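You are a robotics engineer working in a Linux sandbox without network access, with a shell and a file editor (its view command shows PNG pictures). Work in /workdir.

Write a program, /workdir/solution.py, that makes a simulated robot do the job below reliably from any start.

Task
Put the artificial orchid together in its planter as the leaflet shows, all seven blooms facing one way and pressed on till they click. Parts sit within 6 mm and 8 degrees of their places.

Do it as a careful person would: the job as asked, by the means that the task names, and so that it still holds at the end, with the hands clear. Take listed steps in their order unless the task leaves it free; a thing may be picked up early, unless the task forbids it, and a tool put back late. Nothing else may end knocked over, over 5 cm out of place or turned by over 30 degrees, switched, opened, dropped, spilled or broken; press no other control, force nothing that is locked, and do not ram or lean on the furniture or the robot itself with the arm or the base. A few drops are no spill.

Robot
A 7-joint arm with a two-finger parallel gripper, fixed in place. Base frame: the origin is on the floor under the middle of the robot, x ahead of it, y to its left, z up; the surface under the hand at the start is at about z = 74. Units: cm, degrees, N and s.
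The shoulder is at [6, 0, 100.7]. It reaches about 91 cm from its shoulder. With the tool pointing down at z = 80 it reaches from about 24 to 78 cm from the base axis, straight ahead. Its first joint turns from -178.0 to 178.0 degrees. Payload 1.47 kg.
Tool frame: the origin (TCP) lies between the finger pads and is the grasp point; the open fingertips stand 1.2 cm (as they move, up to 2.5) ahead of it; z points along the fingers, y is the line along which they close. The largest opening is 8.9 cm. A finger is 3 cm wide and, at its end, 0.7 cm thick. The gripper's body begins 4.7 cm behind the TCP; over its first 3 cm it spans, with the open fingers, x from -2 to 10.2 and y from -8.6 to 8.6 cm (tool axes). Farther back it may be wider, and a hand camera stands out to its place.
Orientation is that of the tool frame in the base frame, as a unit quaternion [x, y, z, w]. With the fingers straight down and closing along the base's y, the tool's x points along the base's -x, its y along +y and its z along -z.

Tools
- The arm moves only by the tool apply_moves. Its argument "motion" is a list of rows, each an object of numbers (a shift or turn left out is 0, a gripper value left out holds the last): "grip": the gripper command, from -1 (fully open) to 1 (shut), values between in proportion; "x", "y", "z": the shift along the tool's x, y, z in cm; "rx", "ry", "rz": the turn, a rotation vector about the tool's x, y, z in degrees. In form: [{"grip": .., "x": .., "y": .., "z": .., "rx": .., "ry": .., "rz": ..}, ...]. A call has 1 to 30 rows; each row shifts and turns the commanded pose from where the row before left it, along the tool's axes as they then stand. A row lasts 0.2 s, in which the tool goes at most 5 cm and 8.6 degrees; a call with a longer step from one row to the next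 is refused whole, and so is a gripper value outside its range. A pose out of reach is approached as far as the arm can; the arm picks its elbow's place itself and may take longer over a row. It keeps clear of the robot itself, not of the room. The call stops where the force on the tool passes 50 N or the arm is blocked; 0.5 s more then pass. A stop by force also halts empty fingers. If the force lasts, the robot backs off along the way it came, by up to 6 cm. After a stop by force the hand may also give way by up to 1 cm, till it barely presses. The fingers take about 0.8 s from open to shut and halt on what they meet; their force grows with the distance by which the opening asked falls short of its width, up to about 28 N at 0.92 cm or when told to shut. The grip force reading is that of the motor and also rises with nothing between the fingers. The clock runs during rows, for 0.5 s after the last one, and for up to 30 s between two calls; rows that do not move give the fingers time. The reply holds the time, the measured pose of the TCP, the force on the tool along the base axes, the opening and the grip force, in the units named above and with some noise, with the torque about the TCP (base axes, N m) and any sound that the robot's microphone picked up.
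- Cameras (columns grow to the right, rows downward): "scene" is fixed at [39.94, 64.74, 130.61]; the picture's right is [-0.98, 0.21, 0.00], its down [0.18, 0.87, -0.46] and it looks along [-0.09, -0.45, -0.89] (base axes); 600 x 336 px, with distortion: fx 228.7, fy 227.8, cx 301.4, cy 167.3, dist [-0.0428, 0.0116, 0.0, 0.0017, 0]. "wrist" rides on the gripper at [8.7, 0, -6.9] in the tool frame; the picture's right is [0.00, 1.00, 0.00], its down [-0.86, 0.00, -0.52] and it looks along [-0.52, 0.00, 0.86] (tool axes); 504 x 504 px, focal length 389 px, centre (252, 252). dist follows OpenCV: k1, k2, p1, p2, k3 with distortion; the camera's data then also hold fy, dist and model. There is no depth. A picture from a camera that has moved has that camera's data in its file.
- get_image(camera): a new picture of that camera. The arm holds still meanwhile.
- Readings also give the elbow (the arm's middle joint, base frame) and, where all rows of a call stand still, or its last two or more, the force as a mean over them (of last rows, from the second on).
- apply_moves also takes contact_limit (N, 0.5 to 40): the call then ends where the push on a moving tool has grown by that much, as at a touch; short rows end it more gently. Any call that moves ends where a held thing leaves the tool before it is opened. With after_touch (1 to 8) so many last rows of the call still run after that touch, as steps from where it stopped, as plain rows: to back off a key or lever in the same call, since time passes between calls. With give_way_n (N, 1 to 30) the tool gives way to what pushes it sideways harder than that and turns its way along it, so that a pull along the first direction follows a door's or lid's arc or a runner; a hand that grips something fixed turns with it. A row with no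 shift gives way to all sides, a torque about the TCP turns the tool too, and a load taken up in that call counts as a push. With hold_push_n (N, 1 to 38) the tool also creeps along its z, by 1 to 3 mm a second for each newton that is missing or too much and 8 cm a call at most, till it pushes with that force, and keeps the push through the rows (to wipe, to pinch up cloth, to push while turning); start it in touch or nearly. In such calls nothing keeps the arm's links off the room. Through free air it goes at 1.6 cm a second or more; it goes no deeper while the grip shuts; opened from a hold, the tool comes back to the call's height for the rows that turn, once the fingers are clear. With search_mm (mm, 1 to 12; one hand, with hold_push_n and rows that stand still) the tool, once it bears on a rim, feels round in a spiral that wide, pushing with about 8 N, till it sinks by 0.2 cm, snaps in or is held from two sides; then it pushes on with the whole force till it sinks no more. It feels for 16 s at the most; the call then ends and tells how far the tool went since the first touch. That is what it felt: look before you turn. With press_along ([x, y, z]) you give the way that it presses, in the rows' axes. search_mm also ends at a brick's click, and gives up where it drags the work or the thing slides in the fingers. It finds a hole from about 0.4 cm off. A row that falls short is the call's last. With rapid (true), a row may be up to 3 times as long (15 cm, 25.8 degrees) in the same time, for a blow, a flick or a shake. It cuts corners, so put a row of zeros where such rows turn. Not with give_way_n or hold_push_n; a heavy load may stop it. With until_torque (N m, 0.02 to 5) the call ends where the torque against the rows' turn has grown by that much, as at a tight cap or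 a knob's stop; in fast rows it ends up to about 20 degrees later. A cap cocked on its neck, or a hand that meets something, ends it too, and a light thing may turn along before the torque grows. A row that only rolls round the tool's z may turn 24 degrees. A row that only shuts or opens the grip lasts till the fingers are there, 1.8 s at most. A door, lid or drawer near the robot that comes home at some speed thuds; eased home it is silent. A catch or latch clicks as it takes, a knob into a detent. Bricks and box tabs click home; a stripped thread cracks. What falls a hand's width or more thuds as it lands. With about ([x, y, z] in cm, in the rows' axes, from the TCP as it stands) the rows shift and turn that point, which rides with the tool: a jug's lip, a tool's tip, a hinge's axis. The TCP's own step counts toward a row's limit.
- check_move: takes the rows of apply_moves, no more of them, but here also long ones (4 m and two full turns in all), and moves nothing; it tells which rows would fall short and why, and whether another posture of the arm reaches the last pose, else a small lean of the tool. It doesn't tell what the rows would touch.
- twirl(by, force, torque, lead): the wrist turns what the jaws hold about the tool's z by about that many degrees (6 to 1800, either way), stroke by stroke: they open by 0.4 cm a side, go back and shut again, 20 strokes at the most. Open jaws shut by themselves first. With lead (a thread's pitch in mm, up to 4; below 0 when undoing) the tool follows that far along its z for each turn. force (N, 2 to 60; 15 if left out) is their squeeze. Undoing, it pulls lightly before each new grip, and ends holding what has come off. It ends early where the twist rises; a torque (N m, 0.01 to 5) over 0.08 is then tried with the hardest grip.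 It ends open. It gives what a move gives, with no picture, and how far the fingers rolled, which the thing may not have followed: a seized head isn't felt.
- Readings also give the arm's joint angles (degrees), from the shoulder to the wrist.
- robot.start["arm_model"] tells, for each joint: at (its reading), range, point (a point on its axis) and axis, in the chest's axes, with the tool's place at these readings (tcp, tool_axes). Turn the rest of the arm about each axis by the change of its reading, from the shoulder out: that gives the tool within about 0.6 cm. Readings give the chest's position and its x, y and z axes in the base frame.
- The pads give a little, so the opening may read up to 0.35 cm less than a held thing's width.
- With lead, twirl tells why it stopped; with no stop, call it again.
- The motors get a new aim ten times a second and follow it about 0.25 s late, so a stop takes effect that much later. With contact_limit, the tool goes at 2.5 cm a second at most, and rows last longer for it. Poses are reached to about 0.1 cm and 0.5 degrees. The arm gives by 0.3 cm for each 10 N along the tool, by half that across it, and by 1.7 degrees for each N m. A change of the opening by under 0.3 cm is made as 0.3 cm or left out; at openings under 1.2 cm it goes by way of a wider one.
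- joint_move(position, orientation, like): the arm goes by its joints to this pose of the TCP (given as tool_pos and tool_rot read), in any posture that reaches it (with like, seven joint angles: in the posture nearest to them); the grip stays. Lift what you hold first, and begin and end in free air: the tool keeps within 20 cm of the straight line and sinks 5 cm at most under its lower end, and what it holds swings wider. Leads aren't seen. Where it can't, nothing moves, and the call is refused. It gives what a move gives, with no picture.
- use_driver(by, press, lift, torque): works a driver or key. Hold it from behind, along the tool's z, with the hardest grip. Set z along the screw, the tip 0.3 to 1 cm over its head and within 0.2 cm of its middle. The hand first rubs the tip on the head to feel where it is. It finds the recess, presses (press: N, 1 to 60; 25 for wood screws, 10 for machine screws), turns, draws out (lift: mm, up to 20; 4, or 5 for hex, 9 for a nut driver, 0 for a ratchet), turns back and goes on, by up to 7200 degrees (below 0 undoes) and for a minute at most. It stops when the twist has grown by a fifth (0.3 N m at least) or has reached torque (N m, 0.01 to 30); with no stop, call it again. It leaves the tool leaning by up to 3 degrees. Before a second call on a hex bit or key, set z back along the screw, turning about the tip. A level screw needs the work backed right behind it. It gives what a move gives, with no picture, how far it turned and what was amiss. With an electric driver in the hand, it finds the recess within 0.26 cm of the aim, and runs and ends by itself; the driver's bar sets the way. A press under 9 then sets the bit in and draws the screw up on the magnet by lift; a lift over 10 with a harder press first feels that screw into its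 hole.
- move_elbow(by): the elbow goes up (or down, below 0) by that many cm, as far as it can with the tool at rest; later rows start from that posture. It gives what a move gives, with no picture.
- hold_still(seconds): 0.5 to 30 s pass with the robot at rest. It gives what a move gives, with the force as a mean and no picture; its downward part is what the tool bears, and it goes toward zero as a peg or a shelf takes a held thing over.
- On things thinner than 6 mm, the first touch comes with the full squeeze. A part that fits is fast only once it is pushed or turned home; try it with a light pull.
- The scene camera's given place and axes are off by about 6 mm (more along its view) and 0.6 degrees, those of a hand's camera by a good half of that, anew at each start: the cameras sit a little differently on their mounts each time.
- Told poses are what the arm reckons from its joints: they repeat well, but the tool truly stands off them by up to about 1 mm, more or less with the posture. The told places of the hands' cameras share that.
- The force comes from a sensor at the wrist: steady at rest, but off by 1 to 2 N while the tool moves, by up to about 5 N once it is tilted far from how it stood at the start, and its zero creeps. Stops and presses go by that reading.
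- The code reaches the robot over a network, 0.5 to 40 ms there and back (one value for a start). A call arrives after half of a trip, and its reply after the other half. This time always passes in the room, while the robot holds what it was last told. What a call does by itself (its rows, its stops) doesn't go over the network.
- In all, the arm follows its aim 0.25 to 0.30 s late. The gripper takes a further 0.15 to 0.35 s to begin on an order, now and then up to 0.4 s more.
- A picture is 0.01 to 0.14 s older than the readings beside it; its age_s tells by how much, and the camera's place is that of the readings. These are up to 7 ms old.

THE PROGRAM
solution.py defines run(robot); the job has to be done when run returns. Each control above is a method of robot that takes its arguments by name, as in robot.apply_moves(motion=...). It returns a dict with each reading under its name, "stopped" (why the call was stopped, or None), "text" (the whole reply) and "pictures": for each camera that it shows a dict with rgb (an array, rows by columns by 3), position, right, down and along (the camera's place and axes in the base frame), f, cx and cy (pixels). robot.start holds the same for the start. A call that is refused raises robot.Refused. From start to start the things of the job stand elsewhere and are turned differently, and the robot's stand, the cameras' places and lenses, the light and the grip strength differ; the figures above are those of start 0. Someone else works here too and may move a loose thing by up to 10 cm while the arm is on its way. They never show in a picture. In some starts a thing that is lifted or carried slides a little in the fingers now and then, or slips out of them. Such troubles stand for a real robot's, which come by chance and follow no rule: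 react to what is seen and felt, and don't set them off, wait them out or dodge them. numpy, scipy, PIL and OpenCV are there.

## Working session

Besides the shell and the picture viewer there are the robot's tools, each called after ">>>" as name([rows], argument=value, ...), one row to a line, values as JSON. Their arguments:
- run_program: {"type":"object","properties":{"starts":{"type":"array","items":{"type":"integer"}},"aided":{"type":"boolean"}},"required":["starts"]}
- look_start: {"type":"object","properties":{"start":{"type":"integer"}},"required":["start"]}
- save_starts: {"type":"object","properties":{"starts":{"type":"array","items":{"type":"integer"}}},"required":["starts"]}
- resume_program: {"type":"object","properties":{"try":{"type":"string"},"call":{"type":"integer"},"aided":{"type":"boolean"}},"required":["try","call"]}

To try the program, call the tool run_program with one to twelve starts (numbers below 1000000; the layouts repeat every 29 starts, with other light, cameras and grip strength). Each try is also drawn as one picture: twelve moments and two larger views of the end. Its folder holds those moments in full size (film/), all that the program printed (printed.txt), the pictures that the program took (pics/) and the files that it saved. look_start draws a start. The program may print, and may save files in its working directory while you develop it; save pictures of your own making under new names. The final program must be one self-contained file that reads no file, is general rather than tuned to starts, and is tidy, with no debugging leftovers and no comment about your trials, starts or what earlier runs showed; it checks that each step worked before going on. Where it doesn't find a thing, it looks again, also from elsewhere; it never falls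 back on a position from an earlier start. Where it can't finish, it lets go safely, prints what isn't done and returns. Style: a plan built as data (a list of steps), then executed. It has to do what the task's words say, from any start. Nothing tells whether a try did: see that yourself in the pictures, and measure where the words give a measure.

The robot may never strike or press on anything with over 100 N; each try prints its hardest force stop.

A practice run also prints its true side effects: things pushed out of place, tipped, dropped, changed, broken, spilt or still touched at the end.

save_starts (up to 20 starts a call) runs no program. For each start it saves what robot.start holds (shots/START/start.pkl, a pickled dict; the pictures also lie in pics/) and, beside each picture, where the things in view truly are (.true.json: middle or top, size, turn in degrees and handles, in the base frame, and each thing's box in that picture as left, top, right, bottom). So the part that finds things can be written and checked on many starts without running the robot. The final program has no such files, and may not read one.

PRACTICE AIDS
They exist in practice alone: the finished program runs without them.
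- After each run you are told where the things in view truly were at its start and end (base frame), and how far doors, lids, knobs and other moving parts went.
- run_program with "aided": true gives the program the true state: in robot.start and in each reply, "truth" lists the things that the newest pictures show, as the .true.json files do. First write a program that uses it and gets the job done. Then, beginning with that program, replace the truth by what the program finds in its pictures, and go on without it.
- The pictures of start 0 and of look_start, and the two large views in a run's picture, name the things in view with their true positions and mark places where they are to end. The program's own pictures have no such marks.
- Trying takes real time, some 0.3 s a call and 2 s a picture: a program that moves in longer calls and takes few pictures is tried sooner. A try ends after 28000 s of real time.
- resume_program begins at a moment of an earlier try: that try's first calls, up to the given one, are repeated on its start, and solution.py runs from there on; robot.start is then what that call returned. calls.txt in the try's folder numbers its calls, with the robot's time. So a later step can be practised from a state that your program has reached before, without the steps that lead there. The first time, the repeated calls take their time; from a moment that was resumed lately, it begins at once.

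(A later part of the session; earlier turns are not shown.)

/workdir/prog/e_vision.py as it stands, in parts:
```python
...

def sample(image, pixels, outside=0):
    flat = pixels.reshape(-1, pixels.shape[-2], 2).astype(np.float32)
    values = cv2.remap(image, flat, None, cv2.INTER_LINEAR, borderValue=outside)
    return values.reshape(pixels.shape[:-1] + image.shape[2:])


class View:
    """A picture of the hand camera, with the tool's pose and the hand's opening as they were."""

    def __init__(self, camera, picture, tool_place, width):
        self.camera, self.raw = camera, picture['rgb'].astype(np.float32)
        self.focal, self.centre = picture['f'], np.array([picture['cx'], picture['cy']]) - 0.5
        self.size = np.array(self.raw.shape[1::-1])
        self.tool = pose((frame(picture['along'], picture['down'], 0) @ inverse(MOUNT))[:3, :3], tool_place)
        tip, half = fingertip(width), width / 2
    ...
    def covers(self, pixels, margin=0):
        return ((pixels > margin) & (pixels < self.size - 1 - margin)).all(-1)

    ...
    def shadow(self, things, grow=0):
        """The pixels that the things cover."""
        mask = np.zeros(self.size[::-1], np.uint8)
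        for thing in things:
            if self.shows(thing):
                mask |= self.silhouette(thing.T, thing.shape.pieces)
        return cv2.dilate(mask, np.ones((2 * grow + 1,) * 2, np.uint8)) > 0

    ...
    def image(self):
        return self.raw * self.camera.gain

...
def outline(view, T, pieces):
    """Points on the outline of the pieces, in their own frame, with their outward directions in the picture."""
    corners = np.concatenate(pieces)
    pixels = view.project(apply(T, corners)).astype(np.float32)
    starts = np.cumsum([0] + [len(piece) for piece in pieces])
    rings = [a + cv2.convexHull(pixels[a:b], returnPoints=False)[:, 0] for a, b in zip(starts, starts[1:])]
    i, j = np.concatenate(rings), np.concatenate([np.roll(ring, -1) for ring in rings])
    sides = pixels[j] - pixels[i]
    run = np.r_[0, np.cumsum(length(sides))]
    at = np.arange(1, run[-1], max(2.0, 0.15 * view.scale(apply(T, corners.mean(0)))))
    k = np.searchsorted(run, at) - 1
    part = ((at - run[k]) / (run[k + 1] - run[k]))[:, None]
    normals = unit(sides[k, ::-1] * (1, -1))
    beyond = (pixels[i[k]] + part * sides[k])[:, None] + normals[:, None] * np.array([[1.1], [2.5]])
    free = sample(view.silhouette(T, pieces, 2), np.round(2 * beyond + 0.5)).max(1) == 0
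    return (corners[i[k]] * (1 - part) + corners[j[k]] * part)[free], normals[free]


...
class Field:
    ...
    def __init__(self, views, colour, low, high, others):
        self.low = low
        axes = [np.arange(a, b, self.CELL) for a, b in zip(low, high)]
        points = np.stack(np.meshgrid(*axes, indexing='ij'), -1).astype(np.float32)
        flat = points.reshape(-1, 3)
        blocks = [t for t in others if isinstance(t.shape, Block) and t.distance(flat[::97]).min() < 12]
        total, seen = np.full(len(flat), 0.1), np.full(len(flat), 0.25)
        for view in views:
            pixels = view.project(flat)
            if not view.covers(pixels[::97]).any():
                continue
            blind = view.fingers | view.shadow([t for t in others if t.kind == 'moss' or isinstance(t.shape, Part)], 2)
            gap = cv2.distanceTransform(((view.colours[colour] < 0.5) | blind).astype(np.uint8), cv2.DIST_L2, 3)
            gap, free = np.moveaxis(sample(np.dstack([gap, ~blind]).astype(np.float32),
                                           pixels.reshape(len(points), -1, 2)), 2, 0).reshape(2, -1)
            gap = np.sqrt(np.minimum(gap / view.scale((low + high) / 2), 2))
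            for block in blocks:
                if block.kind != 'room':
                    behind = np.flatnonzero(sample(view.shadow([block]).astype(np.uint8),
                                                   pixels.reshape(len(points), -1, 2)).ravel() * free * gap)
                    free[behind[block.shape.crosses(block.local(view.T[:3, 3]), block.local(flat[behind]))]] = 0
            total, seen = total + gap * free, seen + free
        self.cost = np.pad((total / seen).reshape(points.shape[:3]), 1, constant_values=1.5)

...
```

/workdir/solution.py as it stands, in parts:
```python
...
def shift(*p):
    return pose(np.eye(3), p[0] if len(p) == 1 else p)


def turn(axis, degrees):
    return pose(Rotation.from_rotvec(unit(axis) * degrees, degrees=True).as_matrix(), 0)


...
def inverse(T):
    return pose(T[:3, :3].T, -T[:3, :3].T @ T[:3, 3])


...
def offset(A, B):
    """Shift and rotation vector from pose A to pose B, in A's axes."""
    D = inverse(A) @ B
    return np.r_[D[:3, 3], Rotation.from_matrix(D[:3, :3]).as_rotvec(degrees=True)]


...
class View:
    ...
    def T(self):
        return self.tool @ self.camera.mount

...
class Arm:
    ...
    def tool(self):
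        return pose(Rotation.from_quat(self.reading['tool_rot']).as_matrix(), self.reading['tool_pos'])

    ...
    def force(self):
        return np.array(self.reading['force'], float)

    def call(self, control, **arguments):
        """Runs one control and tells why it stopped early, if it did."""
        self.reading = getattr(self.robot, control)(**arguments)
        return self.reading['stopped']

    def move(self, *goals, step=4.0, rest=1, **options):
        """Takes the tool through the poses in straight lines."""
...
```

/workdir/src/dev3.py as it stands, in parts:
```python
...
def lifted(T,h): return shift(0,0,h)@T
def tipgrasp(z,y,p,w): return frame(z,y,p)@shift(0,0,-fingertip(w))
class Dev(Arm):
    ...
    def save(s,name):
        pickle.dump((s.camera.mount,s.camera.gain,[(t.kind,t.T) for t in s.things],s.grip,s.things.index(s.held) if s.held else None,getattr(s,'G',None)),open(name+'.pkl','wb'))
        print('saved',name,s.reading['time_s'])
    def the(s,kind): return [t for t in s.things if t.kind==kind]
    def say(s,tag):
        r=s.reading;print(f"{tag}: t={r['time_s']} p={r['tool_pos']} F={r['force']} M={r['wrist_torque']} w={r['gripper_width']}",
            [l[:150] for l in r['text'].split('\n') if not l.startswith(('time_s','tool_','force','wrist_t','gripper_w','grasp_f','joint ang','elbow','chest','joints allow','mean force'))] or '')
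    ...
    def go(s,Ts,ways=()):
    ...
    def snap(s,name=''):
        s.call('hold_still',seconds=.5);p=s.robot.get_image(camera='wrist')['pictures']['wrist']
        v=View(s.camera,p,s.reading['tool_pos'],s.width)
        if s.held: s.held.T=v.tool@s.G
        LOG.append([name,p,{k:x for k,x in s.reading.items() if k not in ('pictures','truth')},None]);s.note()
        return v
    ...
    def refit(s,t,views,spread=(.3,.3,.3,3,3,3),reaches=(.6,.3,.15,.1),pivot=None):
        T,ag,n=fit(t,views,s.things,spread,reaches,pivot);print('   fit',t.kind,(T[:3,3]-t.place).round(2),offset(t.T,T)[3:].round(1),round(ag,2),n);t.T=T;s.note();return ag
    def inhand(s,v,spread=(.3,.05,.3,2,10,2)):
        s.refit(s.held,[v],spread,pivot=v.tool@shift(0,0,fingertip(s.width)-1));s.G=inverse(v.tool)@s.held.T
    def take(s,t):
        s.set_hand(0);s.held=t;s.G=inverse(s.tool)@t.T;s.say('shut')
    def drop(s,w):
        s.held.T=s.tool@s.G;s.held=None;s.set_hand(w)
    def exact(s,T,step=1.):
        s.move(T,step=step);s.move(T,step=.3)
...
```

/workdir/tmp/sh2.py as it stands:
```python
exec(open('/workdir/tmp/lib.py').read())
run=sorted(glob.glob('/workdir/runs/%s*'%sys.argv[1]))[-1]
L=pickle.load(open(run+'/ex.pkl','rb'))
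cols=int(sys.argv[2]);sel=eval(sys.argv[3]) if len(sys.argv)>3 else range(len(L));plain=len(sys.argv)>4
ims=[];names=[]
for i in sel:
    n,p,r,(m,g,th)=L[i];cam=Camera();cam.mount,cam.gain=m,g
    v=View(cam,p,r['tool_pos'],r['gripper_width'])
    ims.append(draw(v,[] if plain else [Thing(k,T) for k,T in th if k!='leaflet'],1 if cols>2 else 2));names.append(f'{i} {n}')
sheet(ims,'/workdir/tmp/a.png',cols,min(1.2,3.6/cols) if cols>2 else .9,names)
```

```bash
cd /workdir && head -22 runs/023_start35/printed.txt | cut -c1-200; python tmp/sh2.py 023 4 "[1,2,4,5,7,10,11,12,14,16,17,21]"
```

```text
   fit long leaf [0.05 0.02 0.03] [0.2 0.9 0.2] 0.84 186
   fit short spike [-0.03 -0.13  0.16] [ 0.1 -0.  -0. ] 0.96 263
   fit short spike [ 0.15 -0.11  0.17] [ 1.4 -0.6  0.5] 0.93 153
shut: t=76.5 p=[48.88, -26.4, 88.75] F=[-0.1, 0.0, 0.0] M=[-0.03, -0.03, -0.01] w=0.6 
   fit short spike [-0.14 -0.   -0.01] [-0.5  1.6 -1.2] 0.56 108
lifted: t=79.6 p=[48.95, -26.36, 93.72] F=[-0.3, 0.1, -0.5] M=[-0.03, -0.04, -0.01] w=0.6 
   fit short spike [ 0.09  0.06 -0.07] [-1.1 -0.7  0.5] 0.83 109
socket 0
   fit short spike [-0.08 -0.24 -0.  ] [-0.3  1.3  0.1] 0.41 39
   fit moss [-0.01 -0.04  0.02] [ 0. -0. -0.] 1.0 124
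   fit short spike [ 0.1   0.26 -0.02] [ 0.1 -1.6  0.1] 0.4 35
   fit moss [-0.    0.01  0.01] [-0. -0.  0.] 1.0 118
down: t=93.1 p=[49.19, 10.63, 94.17] F=[-0.2, 0.1, 0.7] M=[0.03, -0.02, -0.01] w=0.6 ["stopped in row 10: the force on the tool changed by as much as was asked; the commanded pose now lies on the row'
   fit short spike [-0.01 -0.   -0.01] [0. 0. 0.] 0.26 23
rel [-0.03  0.03  0.05  0.36  0.14  0.21]
down: t=95.2 p=[49.18, 10.62, 94.17] F=[-0.9, 0.1, 2.8] M=[-0.04, 0.05, -0.01] w=0.6 
   fit short spike [-0.01  0.   -0.01] [ 0.1  0.  -0. ] 0.24 21
rel [-0.   -0.    0.04  0.13 -0.1   0.2 ]
   fit short spike [ 0.04  0.01 -0.04] [-0.4 -0.1 -0.3] 0.58 36
   fit short spike [-0.03 -0.09  0.09] [0.1 1.8 0.2] 0.75 106
rel [-0.07 -0.03  0.09 -0.13  1.58  0.08]
saved s_spike 100.7Traceback (most recent call last):
  File "/workdir/tmp/sh2.py", line 9, in <module>
    ims.append(draw(v,[] if plain else [Thing(k,T) for k,T in th if k!='leaflet'],1 if cols>2 else 2));names.append(f'{i} {n}')
               ~~~~^^^^^^^^^^^^^^^^^^^^^^^^^^^^^^^^^^^^^^^^^^^^^^^^^^^^^^^^^^^^^^^^^^^^^^^^^^^^^^^^^^
  File "<string>", line 18, in draw
  File "/workdir/prog/e_vision.py", line 168, in expected
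    points, normals = outline(view, T, shape.coloured[colour])
                      ~~~~~~~^^^^^^^^^^^^^^^^^^^^^^^^^^^^^^^^^
  File "/workdir/prog/e_vision.py", line 120, in outline
    free = sample(view.silhouette(T, pieces, 2), np.round(2 * beyond + 0.5)).max(1) == 0
           ~~~~~~^^^^^^^^^^^^^^^^^^^^^^^^^^^^^^^^^^^^^^^^^^^^^^^^^^^^^^^^^^^
  File "/workdir/prog/e_vision.py", line 29, in sample
    values = cv2.remap(image, flat, None, cv2.INTER_LINEAR, borderValue=outside)
cv2.error: OpenCV(4.12.0) /io/opencv/modules/imgproc/src/imgwarp.cpp:1713: error: (-215:Assertion failed) dst.cols < SHRT_MAX && dst.rows < SHRT_MAX && src.cols < SHRT_MAX && src.rows < SHRT_MAX in function 'remap'
```

View /workdir/tmp/a.png

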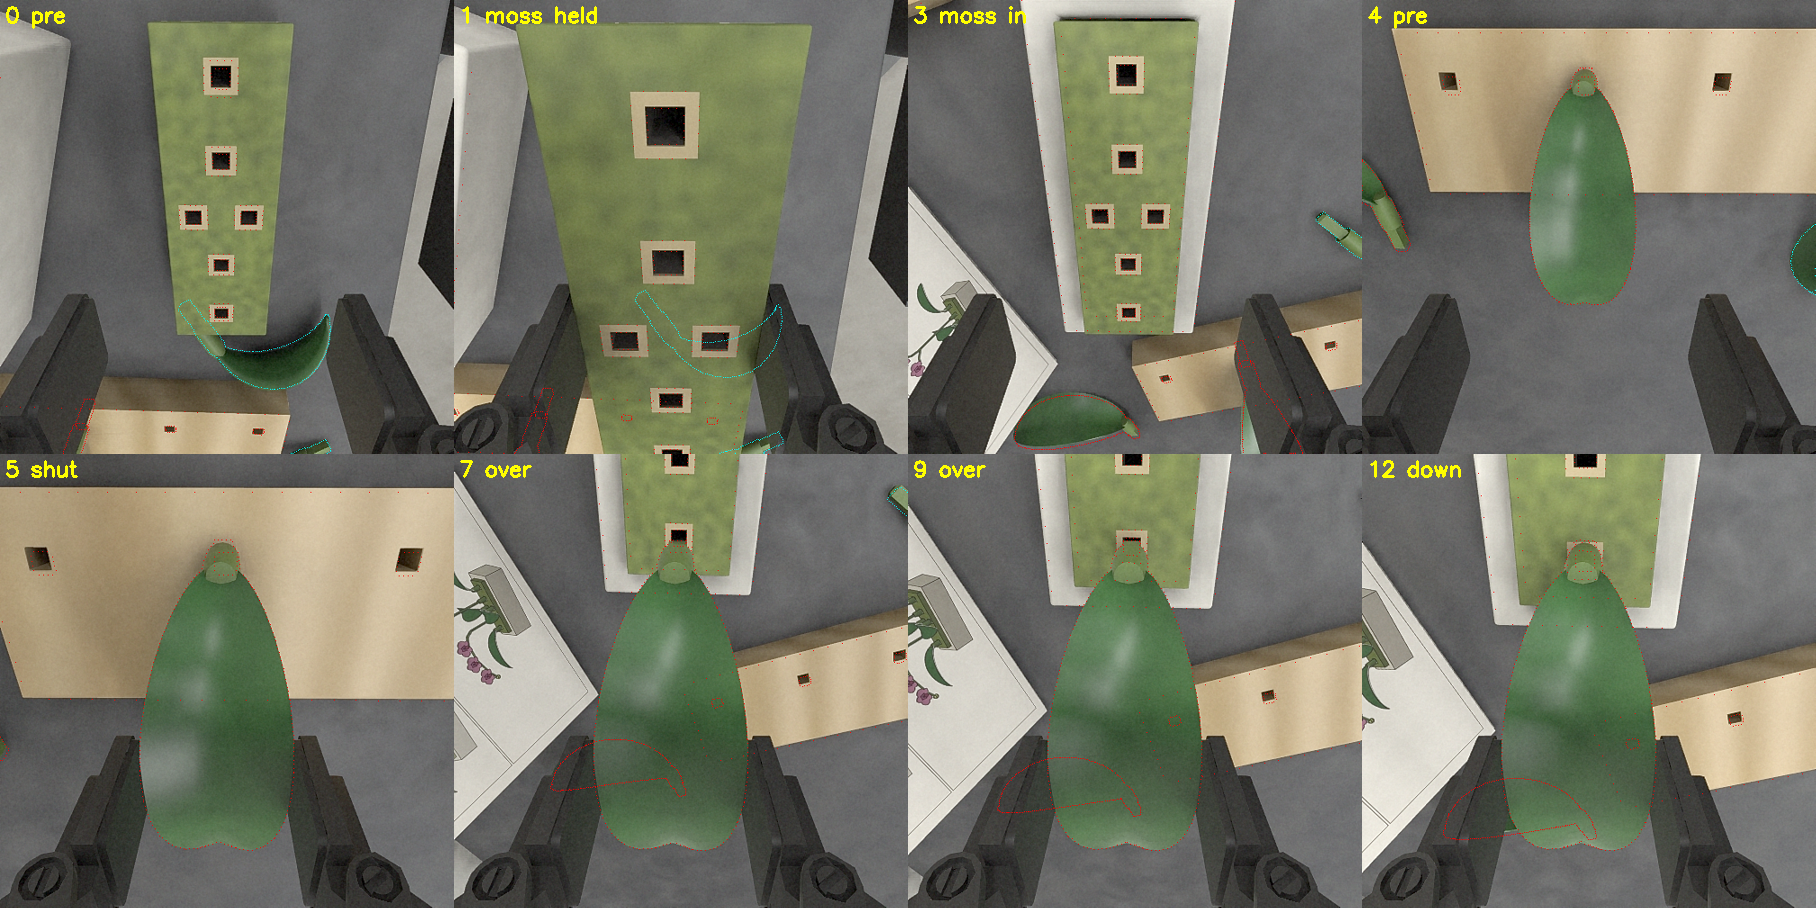

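```bash
cd /workdir && python - <<'E'
s=open('prog/e_vision.py').read()
a=s.index('def sample(');b=s.index('class View')
s=s[:a]+'''def sample(image, pixels):
    """The image's values at any array of pixels; zero outside."""
    flat = pixels.reshape(-1, 2).astype(np.float32)
    rows = np.concatenate([flat, np.zeros((256 - len(flat) % 256, 2), np.float32)]).reshape(-1, 256, 2)
    values = cv2.remap(image, rows, None, cv2.INTER_LINEAR).reshape((-1,) + image.shape[2:])
    return values[:len(flat)].reshape(pixels.shape[:-1] + image.shape[2:])


'''+s[b:]
s=s.replace('''    sides = pixels[j] - pixels[i]
''','''    shown = view.covers(pixels[i], -150) & view.covers(pixels[j], -150)
    i, j = i[shown], j[shown]
    sides = pixels[j] - pixels[i]
''')
s=s.replace('''            gap, free = np.moveaxis(sample(np.dstack([gap, ~blind]).astype(np.float32),
                                           pixels.reshape(len(points), -1, 2)), 2, 0).reshape(2, -1)
''','''            gap, free = sample(np.dstack([gap, ~blind]).astype(np.float32), pixels).T
''')
s=s.replace('''                    behind = np.flatnonzero(sample(view.shadow([block]).astype(np.uint8),
                                                   pixels.reshape(len(points), -1, 2)).ravel() * free * gap)
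''','''                    behind = np.flatnonzero(sample(view.shadow([block]).astype(np.uint8), pixels) * free * gap)
''')
open('prog/e_vision.py','w').write(s)
E
python tmp/sh2.py 023 4 "[1,2,4,5,7,10,11,12,14,16,17,21]"
```

```text
(no output)
```

View /workdir/tmp/a.png

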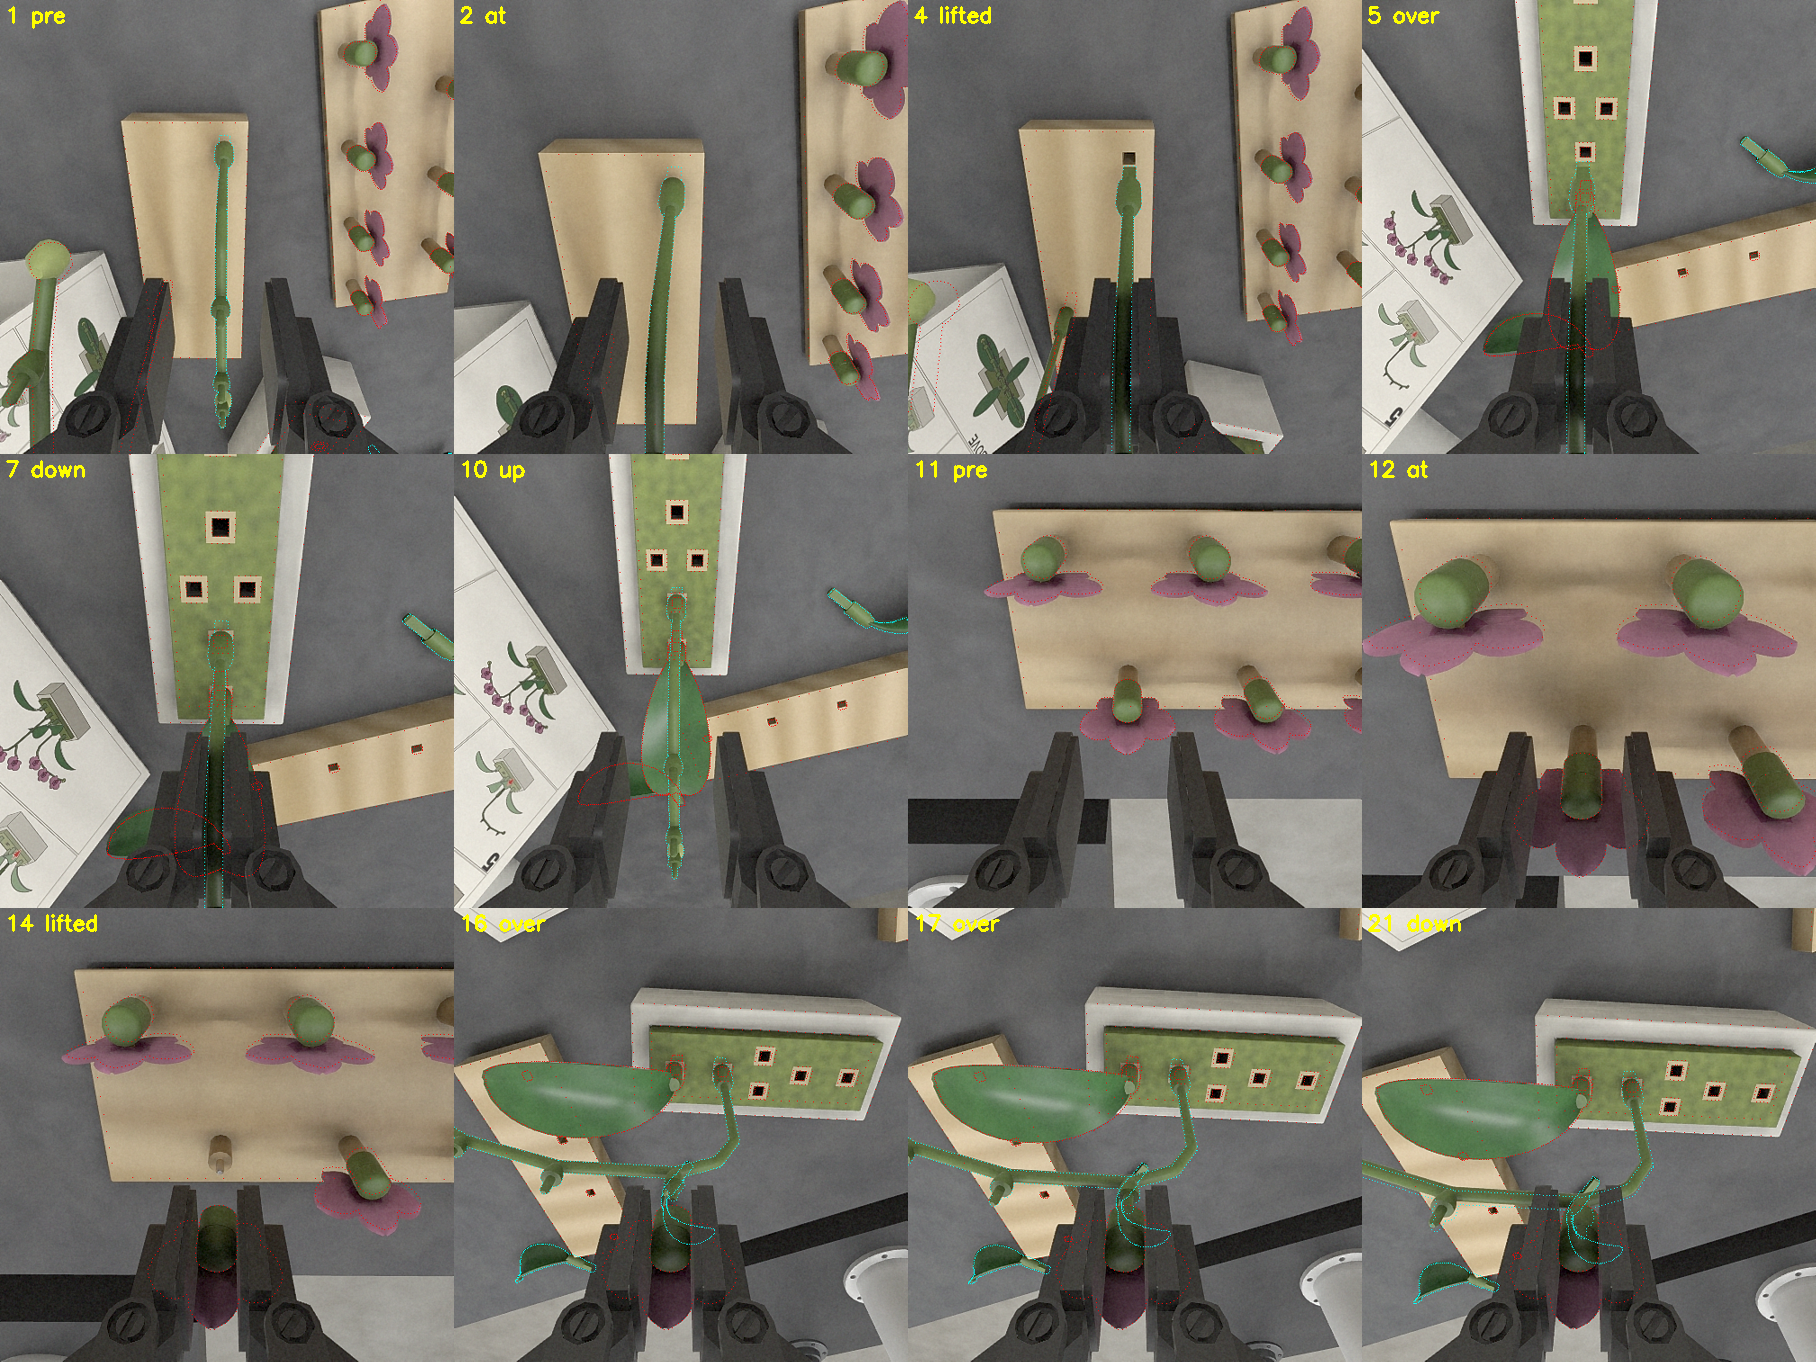

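```bash
cd /workdir && tail -22 runs/023_start35/calls.txt | cut -c1-200; cat > src/r3.py <<'E'
def run(robot):
    a=Dev(robot,'/workdir/runs/023_start35/s_bloomover.pkl');sp,=a.the('short spike')
    seat=shift(sp.shape.seats[0])@turn(Z,90)
    v=a.snap('over');a.inhand(v);a.refit(sp,[v],(.2,.2,.1,1,1,1))
    a.exact(lifted(sp.T@seat@inverse(a.G),1.1));a.say('start')
    for k in range(26):
        a.call('apply_moves',motion=[{'z':.1,'grip':1.},{'grip':1.},{'grip':1.}]);a.say('down %.2f'%offset(sp.T@seat,a.tool@a.G)[2])
        if a.force[2]>30 or 'click' in a.reading['text']: break
    v=a.snap('down');a.inhand(v)
E
cat prog/*.py src/dev3.py src/r3.py > solution.py
```

```text
117 121.9 s hold_still
118 122.0 s get_image
119 123.5 s apply_moves
120 124.4 s apply_moves
121 125.4 s hold_still
122 125.4 s get_image
123 126.6 s apply_moves
124 127.6 s apply_moves
125 128.6 s hold_still
126 128.6 s get_image
127 130.8 s apply_moves
128 131.8 s hold_still
129 131.8 s get_image
130 133.2 s apply_moves
131 134.2 s hold_still
132 134.2 s get_image
133 135.5 s apply_moves
134 136.5 s hold_still
135 136.5 s get_image
136 137.8 s apply_moves
137 138.8 s hold_still
138 138.8 s get_image
```

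>>> resume_program(try="023_start35", call=126, aided=true)

```text
start 35: the program ran to its end; ended at 163 s after 32 calls; force stops 0; side effects: orchid bloom5 is still touched; picture: runs/024_start35/film.png
truly, at the start (base frame, cm): stone planter middle [47.6, 7.5, 77.5], turned 62.0 degrees; moss block middle [32.8, 9.2, 76.0], turned -97.0 degrees; long leaf middle [67.8, 32.7, 75.3], turned -12.0 degrees; long leaf middle [47.7, 34.2, 78.7], turned 81.0 degrees; short leaf middle [28.3, 43.3, 75.2], turned 104.0 degrees; short leaf middle [31.3, 19.9, 75.2], turned -152.0 degrees; short flower spike middle [50.1, -19.2, 82.7], turned -101.0 degrees; tall flower spike middle [55.7, -19.9, 86.7], turned -101.0 degrees; orchid bloom middle [38.8, -11.5, 78.5], turned -90.0 degrees; orchid bloom middle [38.8, -18.3, 78.5], turned -90.0 degrees; orchid bloom middle [38.9, -25.1, 78.5], turned -90.0 degrees; orchid bloom middle [38.9, -31.9, 78.5], turned -90.0 degrees; orchid bloom middle [32.0, -14.9, 78.5], turned -90.0 degrees; orchid bloom middle [32.1, -21.7, 78.5], turned -90.0 degrees; orchid bloom middle [32.1, -28.5, 78.5], turned -90.0 degrees; bloom peg block middle [35.3, -21.7, 75.9], turned -90.0 degrees
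truly, at the end (base frame, cm): stone planter middle [47.6, 7.5, 77.5], turned 62.0 degrees; moss block middle [47.6, 7.5, 80.4], turned -117.0 degrees; long leaf middle [67.8, 32.7, 75.3], turned -12.0 degrees; long leaf middle [53.4, 18.7, 84.2], turned 63.0 degrees; short leaf middle [28.3, 43.3, 75.2], turned 104.0 degrees; short leaf middle [31.3, 19.9, 75.2], turned -152.0 degrees; short flower spike middle [52.8, 17.5, 88.0], turned -117.0 degrees; tall flower spike middle [56.1, -20.0, 86.7], turned -100.0 degrees; orchid bloom middle [38.8, -11.4, 78.5], turned -90.0 degrees; orchid bloom middle [38.8, -18.2, 78.5], turned -90.0 degrees; orchid bloom middle [38.8, -25.0, 78.5], turned -90.0 degrees; orchid bloom middle [38.9, -31.8, 78.5], turned -90.0 degrees; orchid bloom middle [50.6, 13.7, 97.2], turned -116.0 degrees; orchid bloom middle [32.0, -21.7, 78.5], turned -90.0 degrees; orchid bloom middle [32.1, -28.5, 78.5], turned -90.0 degrees; leaflet middle [72.5, 1.7, 87.3], turned -93.0 degrees
29] F=[0.2, -0.3, 0.3] M=[0.05, 0.03, -0.01] w=1.43 
down 0.97: t=132.8 p=[51.3, 12.88, 100.19] F=[0.1, -0.3, 0.3] M=[0.04, 0.01, 0.0] w=1.43 
down 0.97: t=134.0 p=[51.3, 12.88, 100.19] F=[0.1, -0.3, 0.1] M=[0.03, 0.01, 0.0] w=1.43 
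down 0.87: t=135.1 p=[51.31, 12.85, 100.09] F=[0.1, -0.3, 0.3] M=[0.04, 0.02, 0.0] w=1.43 
down 0.75: t=136.2 p=[51.33, 12.84, 99.97] F=[0.0, -0.2, 0.3] M=[0.03, 0.0, -0.01] w=1.43 
down 0.65: t=137.4 p=[51.31, 12.87, 99.87] F=[0.1, 0.0, 0.2] M=[0.01, 0.02, 0.0] w=1.43 
down 0.56: t=138.6 p=[51.33, 12.87, 99.78] F=[0.0, 0.0, 0.2] M=[0.0, 0.0, 0.0] w=1.43 
down 0.45: t=139.7 p=[51.32, 12.85, 99.67] F=[0.1, -0.2, 0.2] M=[0.02, 0.02, -0.01] w=1.43 
down 0.35: t=140.8 p=[51.32, 12.87, 99.57] F=[-0.1, -0.1, 0.4] M=[0.01, -0.01, -0.01] w=1.43 
down 0.26: t=142.0 p=[51.31, 12.87, 99.48] F=[0.1, -0.1, 0.5] M=[0.01, 0.02, -0.01] w=1.43 
down 0.16: t=143.1 p=[51.31, 12.86, 99.38] F=[0.1, -0.1, 0.4] M=[0.02, 0.01, -0.01] w=1.43 
down 0.13: t=144.3 p=[51.32, 12.88, 99.35] F=[0.5, 0.2, 2.7] M=[0.03, 0.0, -0.01] w=1.43 
down 0.10: t=145.4 p=[51.39, 12.91, 99.32] F=[0.6, 0.4, 4.3] M=[0.02, -0.02, 0.0] w=1.43 
down 0.09: t=146.6 p=[51.4, 12.94, 99.31] F=[0.7, 0.5, 6.4] M=[0.02, -0.01, -0.01] w=1.43 
down 0.08: t=147.7 p=[51.43, 12.95, 99.3] F=[0.6, 0.6, 8.3] M=[0.03, 0.03, -0.01] w=1.43 
down 0.08: t=148.9 p=[51.43, 12.95, 99.3] F=[0.5, 0.7, 8.3] M=[0.03, 0.03, -0.01] w=1.43 
down 0.05: t=150.0 p=[51.47, 12.92, 99.27] F=[0.5, 0.9, 10.1] M=[0.04, 0.09, -0.02] w=1.43 
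down 0.03: t=151.2 p=[51.46, 12.96, 99.25] F=[0.6, 1.1, 11.9] M=[0.03, 0.08, -0.02] w=1.43 
down 0.01: t=152.3 p=[51.5, 13.01, 99.23] F=[0.8, 1.2, 13.5] M=[0.04, 0.15, -0.02] w=1.43 
down -0.06: t=153.5 p=[51.52, 13.04, 99.16] F=[0.7, 1.0, 13.9] M=[0.05, 0.1, -0.02] w=1.43 ['heard: snap']
down -0.07: t=154.6 p=[51.51, 13.04, 99.15] F=[1.1, 1.5, 15.6] M=[0.05, 0.13, -0.03] w=1.43 
down -0.09: t=155.8 p=[51.54, 13.12, 99.12] F=[1.1, 1.4, 17.3] M=[0.06, 0.17, -0.03] w=1.43 
down -0.09: t=156.9 p=[51.55, 13.12, 99.12] F=[1.0, 1.7, 18.7] M=[0.06, 0.2, -0.03] w=1.43 
down -0.10: t=158.1 p=[51.57, 13.16, 99.11] F=[1.0, 1.7, 20.3] M=[0.08, 0.21, -0.03] w=1.43 
down -0.14: t=159.2 p=[51.62, 13.2, 99.07] F=[0.9, 1.9, 21.9] M=[0.11, 0.24, -0.04] w=1.43 
down -0.13: t=160.4 p=[51.6, 13.18, 99.08] F=[1.2, 2.3, 22.4] M=[0.12, 0.22, -0.04] w=1.43 
down -0.15: t=161.5 p=[51.62, 13.22, 99.06] F=[1.0, 2.5, 23.8] M=[0.12, 0.22, -0.04] w=1.43 
   fit bloom [-0.02  0.    0.03] [ 0.9 -1.4 -0.6] 0.85 26
```

```bash
cd /workdir && tail -3 runs/024_start35/calls.txt; cat > src/r4.py <<'E'
def bloom_on(a,b,sp,k,face):
    G=tipgrasp(-Z,Y,[-.85,0,.6],1.4)
    a.go(lifted(b.T@G,6),[-6*Z]);v=a.snap('pre');a.refit(b,[v])
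    a.exact(b.T@G,2);a.take(b)
    a.move(lifted(a.tool,4),step=1);v=a.snap('lifted');a.inhand(v,(.2,.05,.2,2,5,2))
    seat=shift(sp.shape.seats[k])@turn(Z,face)
    a.go(lifted(sp.T@seat@inverse(a.G),4),[-4*Z])
    for h in (2,1.2):
        v=a.snap('over');a.inhand(v,(.2,.05,.2,2,5,2));a.refit(sp,[v],(.2,.2,.1,1,1,1))
        a.exact(lifted(sp.T@seat@inverse(a.G),h))
    a.save('s_over%d'%k)
    a.move(lifted(sp.T@seat@inverse(a.G),.2),step=.2,contact_limit=2)
    for k in range(26):
        a.call('apply_moves',motion=[{'z':.15,'grip':1.},{'grip':1.},{'grip':1.}]);a.say('down %s'%offset(sp.T@seat,a.tool@a.G)[:3].round(2))
        if a.force[2]>22 or 'heard' in a.reading['text']: break
    v=a.snap('down');a.inhand(v)
def run(robot):
    a=Dev(robot,'/workdir/runs/023_start35/s_bloomover.pkl');sp,=a.the('short spike');b=a.held
    a.move(lifted(a.tool,.3),step=.2);a.say('eased');a.drop(3);a.move(lifted(a.tool,5));v=a.snap('up');a.refit(sp,[v]);a.refit(b,[v])
    print('rel',offset(sp.T@shift(sp.shape.seats[0])@turn(Z,90),b.T).round(2))
    bloom_on(a,a.the('bloom')[1],sp,2,90)
E
cat prog/*.py src/dev3.py src/r4.py > solution.py
```

```text
156 161.5 s apply_moves
157 162.5 s hold_still
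158 162.5 s get_image
```

>>> resume_program(try="024_start35", call=151, aided=true)

```text
start 35: the program ran to its end; ended at 204 s after 43 calls; force stops 0; side effects: orchid bloom6 is still touched; picture: runs/025_start35/film.png
truly, at the start (base frame, cm): stone planter middle [47.6, 7.5, 77.5], turned 62.0 degrees; moss block middle [32.8, 9.2, 76.0], turned -97.0 degrees; long leaf middle [67.8, 32.7, 75.3], turned -12.0 degrees; long leaf middle [47.7, 34.2, 78.7], turned 81.0 degrees; short leaf middle [28.3, 43.3, 75.2], turned 104.0 degrees; short leaf middle [31.3, 19.9, 75.2], turned -152.0 degrees; short flower spike middle [50.1, -19.2, 82.7], turned -101.0 degrees; tall flower spike middle [55.7, -19.9, 86.7], turned -101.0 degrees; orchid bloom middle [38.8, -11.5, 78.5], turned -90.0 degrees; orchid bloom middle [38.8, -18.3, 78.5], turned -90.0 degrees; orchid bloom middle [38.9, -25.1, 78.5], turned -90.0 degrees; orchid bloom middle [38.9, -31.9, 78.5], turned -90.0 degrees; orchid bloom middle [32.0, -14.9, 78.5], turned -90.0 degrees; orchid bloom middle [32.1, -21.7, 78.5], turned -90.0 degrees; orchid bloom middle [32.1, -28.5, 78.5], turned -90.0 degrees; bloom peg block middle [35.3, -21.7, 75.9], turned -90.0 degrees
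truly, at the end (base frame, cm): stone planter middle [47.6, 7.5, 77.5], turned 62.0 degrees; moss block middle [47.5, 7.5, 80.4], turned -117.0 degrees; long leaf middle [67.8, 32.7, 75.3], turned -12.0 degrees; long leaf middle [53.4, 18.7, 84.2], turned 63.0 degrees; short leaf middle [28.3, 43.3, 75.2], turned 104.0 degrees; short leaf middle [31.3, 19.9, 75.2], turned -152.0 degrees; short flower spike middle [52.7, 17.6, 87.8], turned -117.0 degrees; tall flower spike middle [56.1, -20.0, 86.7], turned -100.0 degrees; orchid bloom middle [38.8, -11.4, 78.5], turned -90.0 degrees; orchid bloom middle [38.8, -18.2, 78.5], turned -90.0 degrees; orchid bloom middle [38.8, -25.0, 78.5], turned -90.0 degrees; orchid bloom middle [38.8, -31.8, 78.5], turned -90.0 degrees; orchid bloom middle [50.6, 14.0, 97.1], turned -116.0 degrees; orchid bloom middle [55.3, 23.1, 94.7], turned -117.0 degrees; orchid bloom middle [32.0, -28.4, 78.5], turned -90.0 degrees; leaf block middle [43.4, 30.7, 75.5], turned -99.0 degrees
eased: t=156.9 p=[51.53, 13.03, 99.12] F=[0.9, 1.6, 11.7] M=[0.13, 0.09, -0.03] w=1.43 
   fit short spike [ 0.01 -0.01  0.01] [-0.7  0.   0.1] 0.9 277
   fit bloom [-0.27 -0.17  0.19] [ 0.4 -0.   1.1] 0.97 66
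rel [-0.02 -0.01  0.1   0.18 -0.74  1.12]
   fit bloom [-0.09  0.11  0.25] [-0.5  1.2 -0.3] 0.69 109
shut: t=171.9 p=[32.95, -21.71, 80.45] F=[0.4, 0.2, 0.2] M=[-0.03, 0.07, 0.0] w=1.43 
   fit bloom [0.01 0.01 0.02] [ 0.3  0.3 -0.4] 0.59 44
   fit bloom [-0.01  0.01 -0.01] [-0.4  0.1  0.1] 0.95 39
   fit short spike [ 0.03  0.02 -0.03] [-0.1  0.1 -0. ] 0.87 278
   fit bloom [-0.01  0.02 -0.01] [-0.3 -0.3 -0. ] 0.91 44
   fit short spike [-0.04 -0.01  0.01] [-0.1  0.  -0.1] 0.86 227
saved s_over2 185.7
down [ 0.03 -0.04  0.11]: t=188.8 p=[55.93, 22.36, 97.41] F=[1.1, 2.1, 2.1] M=[0.07, -0.02, -0.02] w=1.43 
down [-0.04 -0.07  0.05]: t=190.0 p=[56.0, 22.34, 97.36] F=[1.4, 2.8, 3.1] M=[0.11, 0.01, -0.03] w=1.43 
down [-0.02 -0.07 -0.08]: t=191.2 p=[55.99, 22.35, 97.23] F=[1.6, 3.3, 4.1] M=[0.12, 0.03, -0.03] w=1.43 
down [ 0.01 -0.15 -0.13]: t=192.3 p=[56.0, 22.43, 97.17] F=[1.9, 3.9, 5.5] M=[0.06, 0.04, -0.03] w=1.43 
down [-0.03 -0.17 -0.14]: t=193.5 p=[56.04, 22.43, 97.16] F=[2.0, 4.3, 6.1] M=[0.05, 0.05, -0.04] w=1.43 
down [-0.02 -0.26 -0.22]: t=194.6 p=[56.07, 22.51, 97.08] F=[2.5, 4.7, 7.7] M=[0.05, 0.08, -0.04] w=1.43 
down [-0.02 -0.3  -0.25]: t=195.8 p=[56.08, 22.54, 97.05] F=[2.9, 5.6, 8.6] M=[0.08, 0.07, -0.05] w=1.43 
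down [-0.05 -0.36 -0.34]: t=196.9 p=[56.13, 22.57, 96.96] F=[3.2, 6.2, 10.3] M=[0.12, 0.05, -0.06] w=1.43 
down [ 0.   -0.42 -0.42]: t=198.1 p=[56.11, 22.64, 96.88] F=[3.4, 6.3, 11.0] M=[0.11, 0.06, -0.05] w=1.43 
down [-0.01 -0.44 -0.44]: t=199.2 p=[56.12, 22.65, 96.86] F=[3.7, 7.1, 12.3] M=[0.15, 0.06, -0.07] w=1.43 
down [-0.04 -0.5  -0.54]: t=200.4 p=[56.18, 22.68, 96.76] F=[3.9, 7.5, 12.8] M=[0.16, 0.07, -0.07] w=1.43 
down [-0.   -0.57 -0.58]: t=201.5 p=[56.17, 22.76, 96.72] F=[4.1, 7.6, 13.9] M=[0.19, 0.05, -0.07] w=1.43 
down [-0.01 -0.59 -0.67]: t=202.7 p=[56.18, 22.76, 96.63] F=[4.3, 8.0, 14.1] M=[0.24, 0.06, -0.08] w=1.43 ['heard: snap']
   fit bloom [-0.01  0.    0.  ] [ 0.1 -0.1 -0. ] 0.81 26
```

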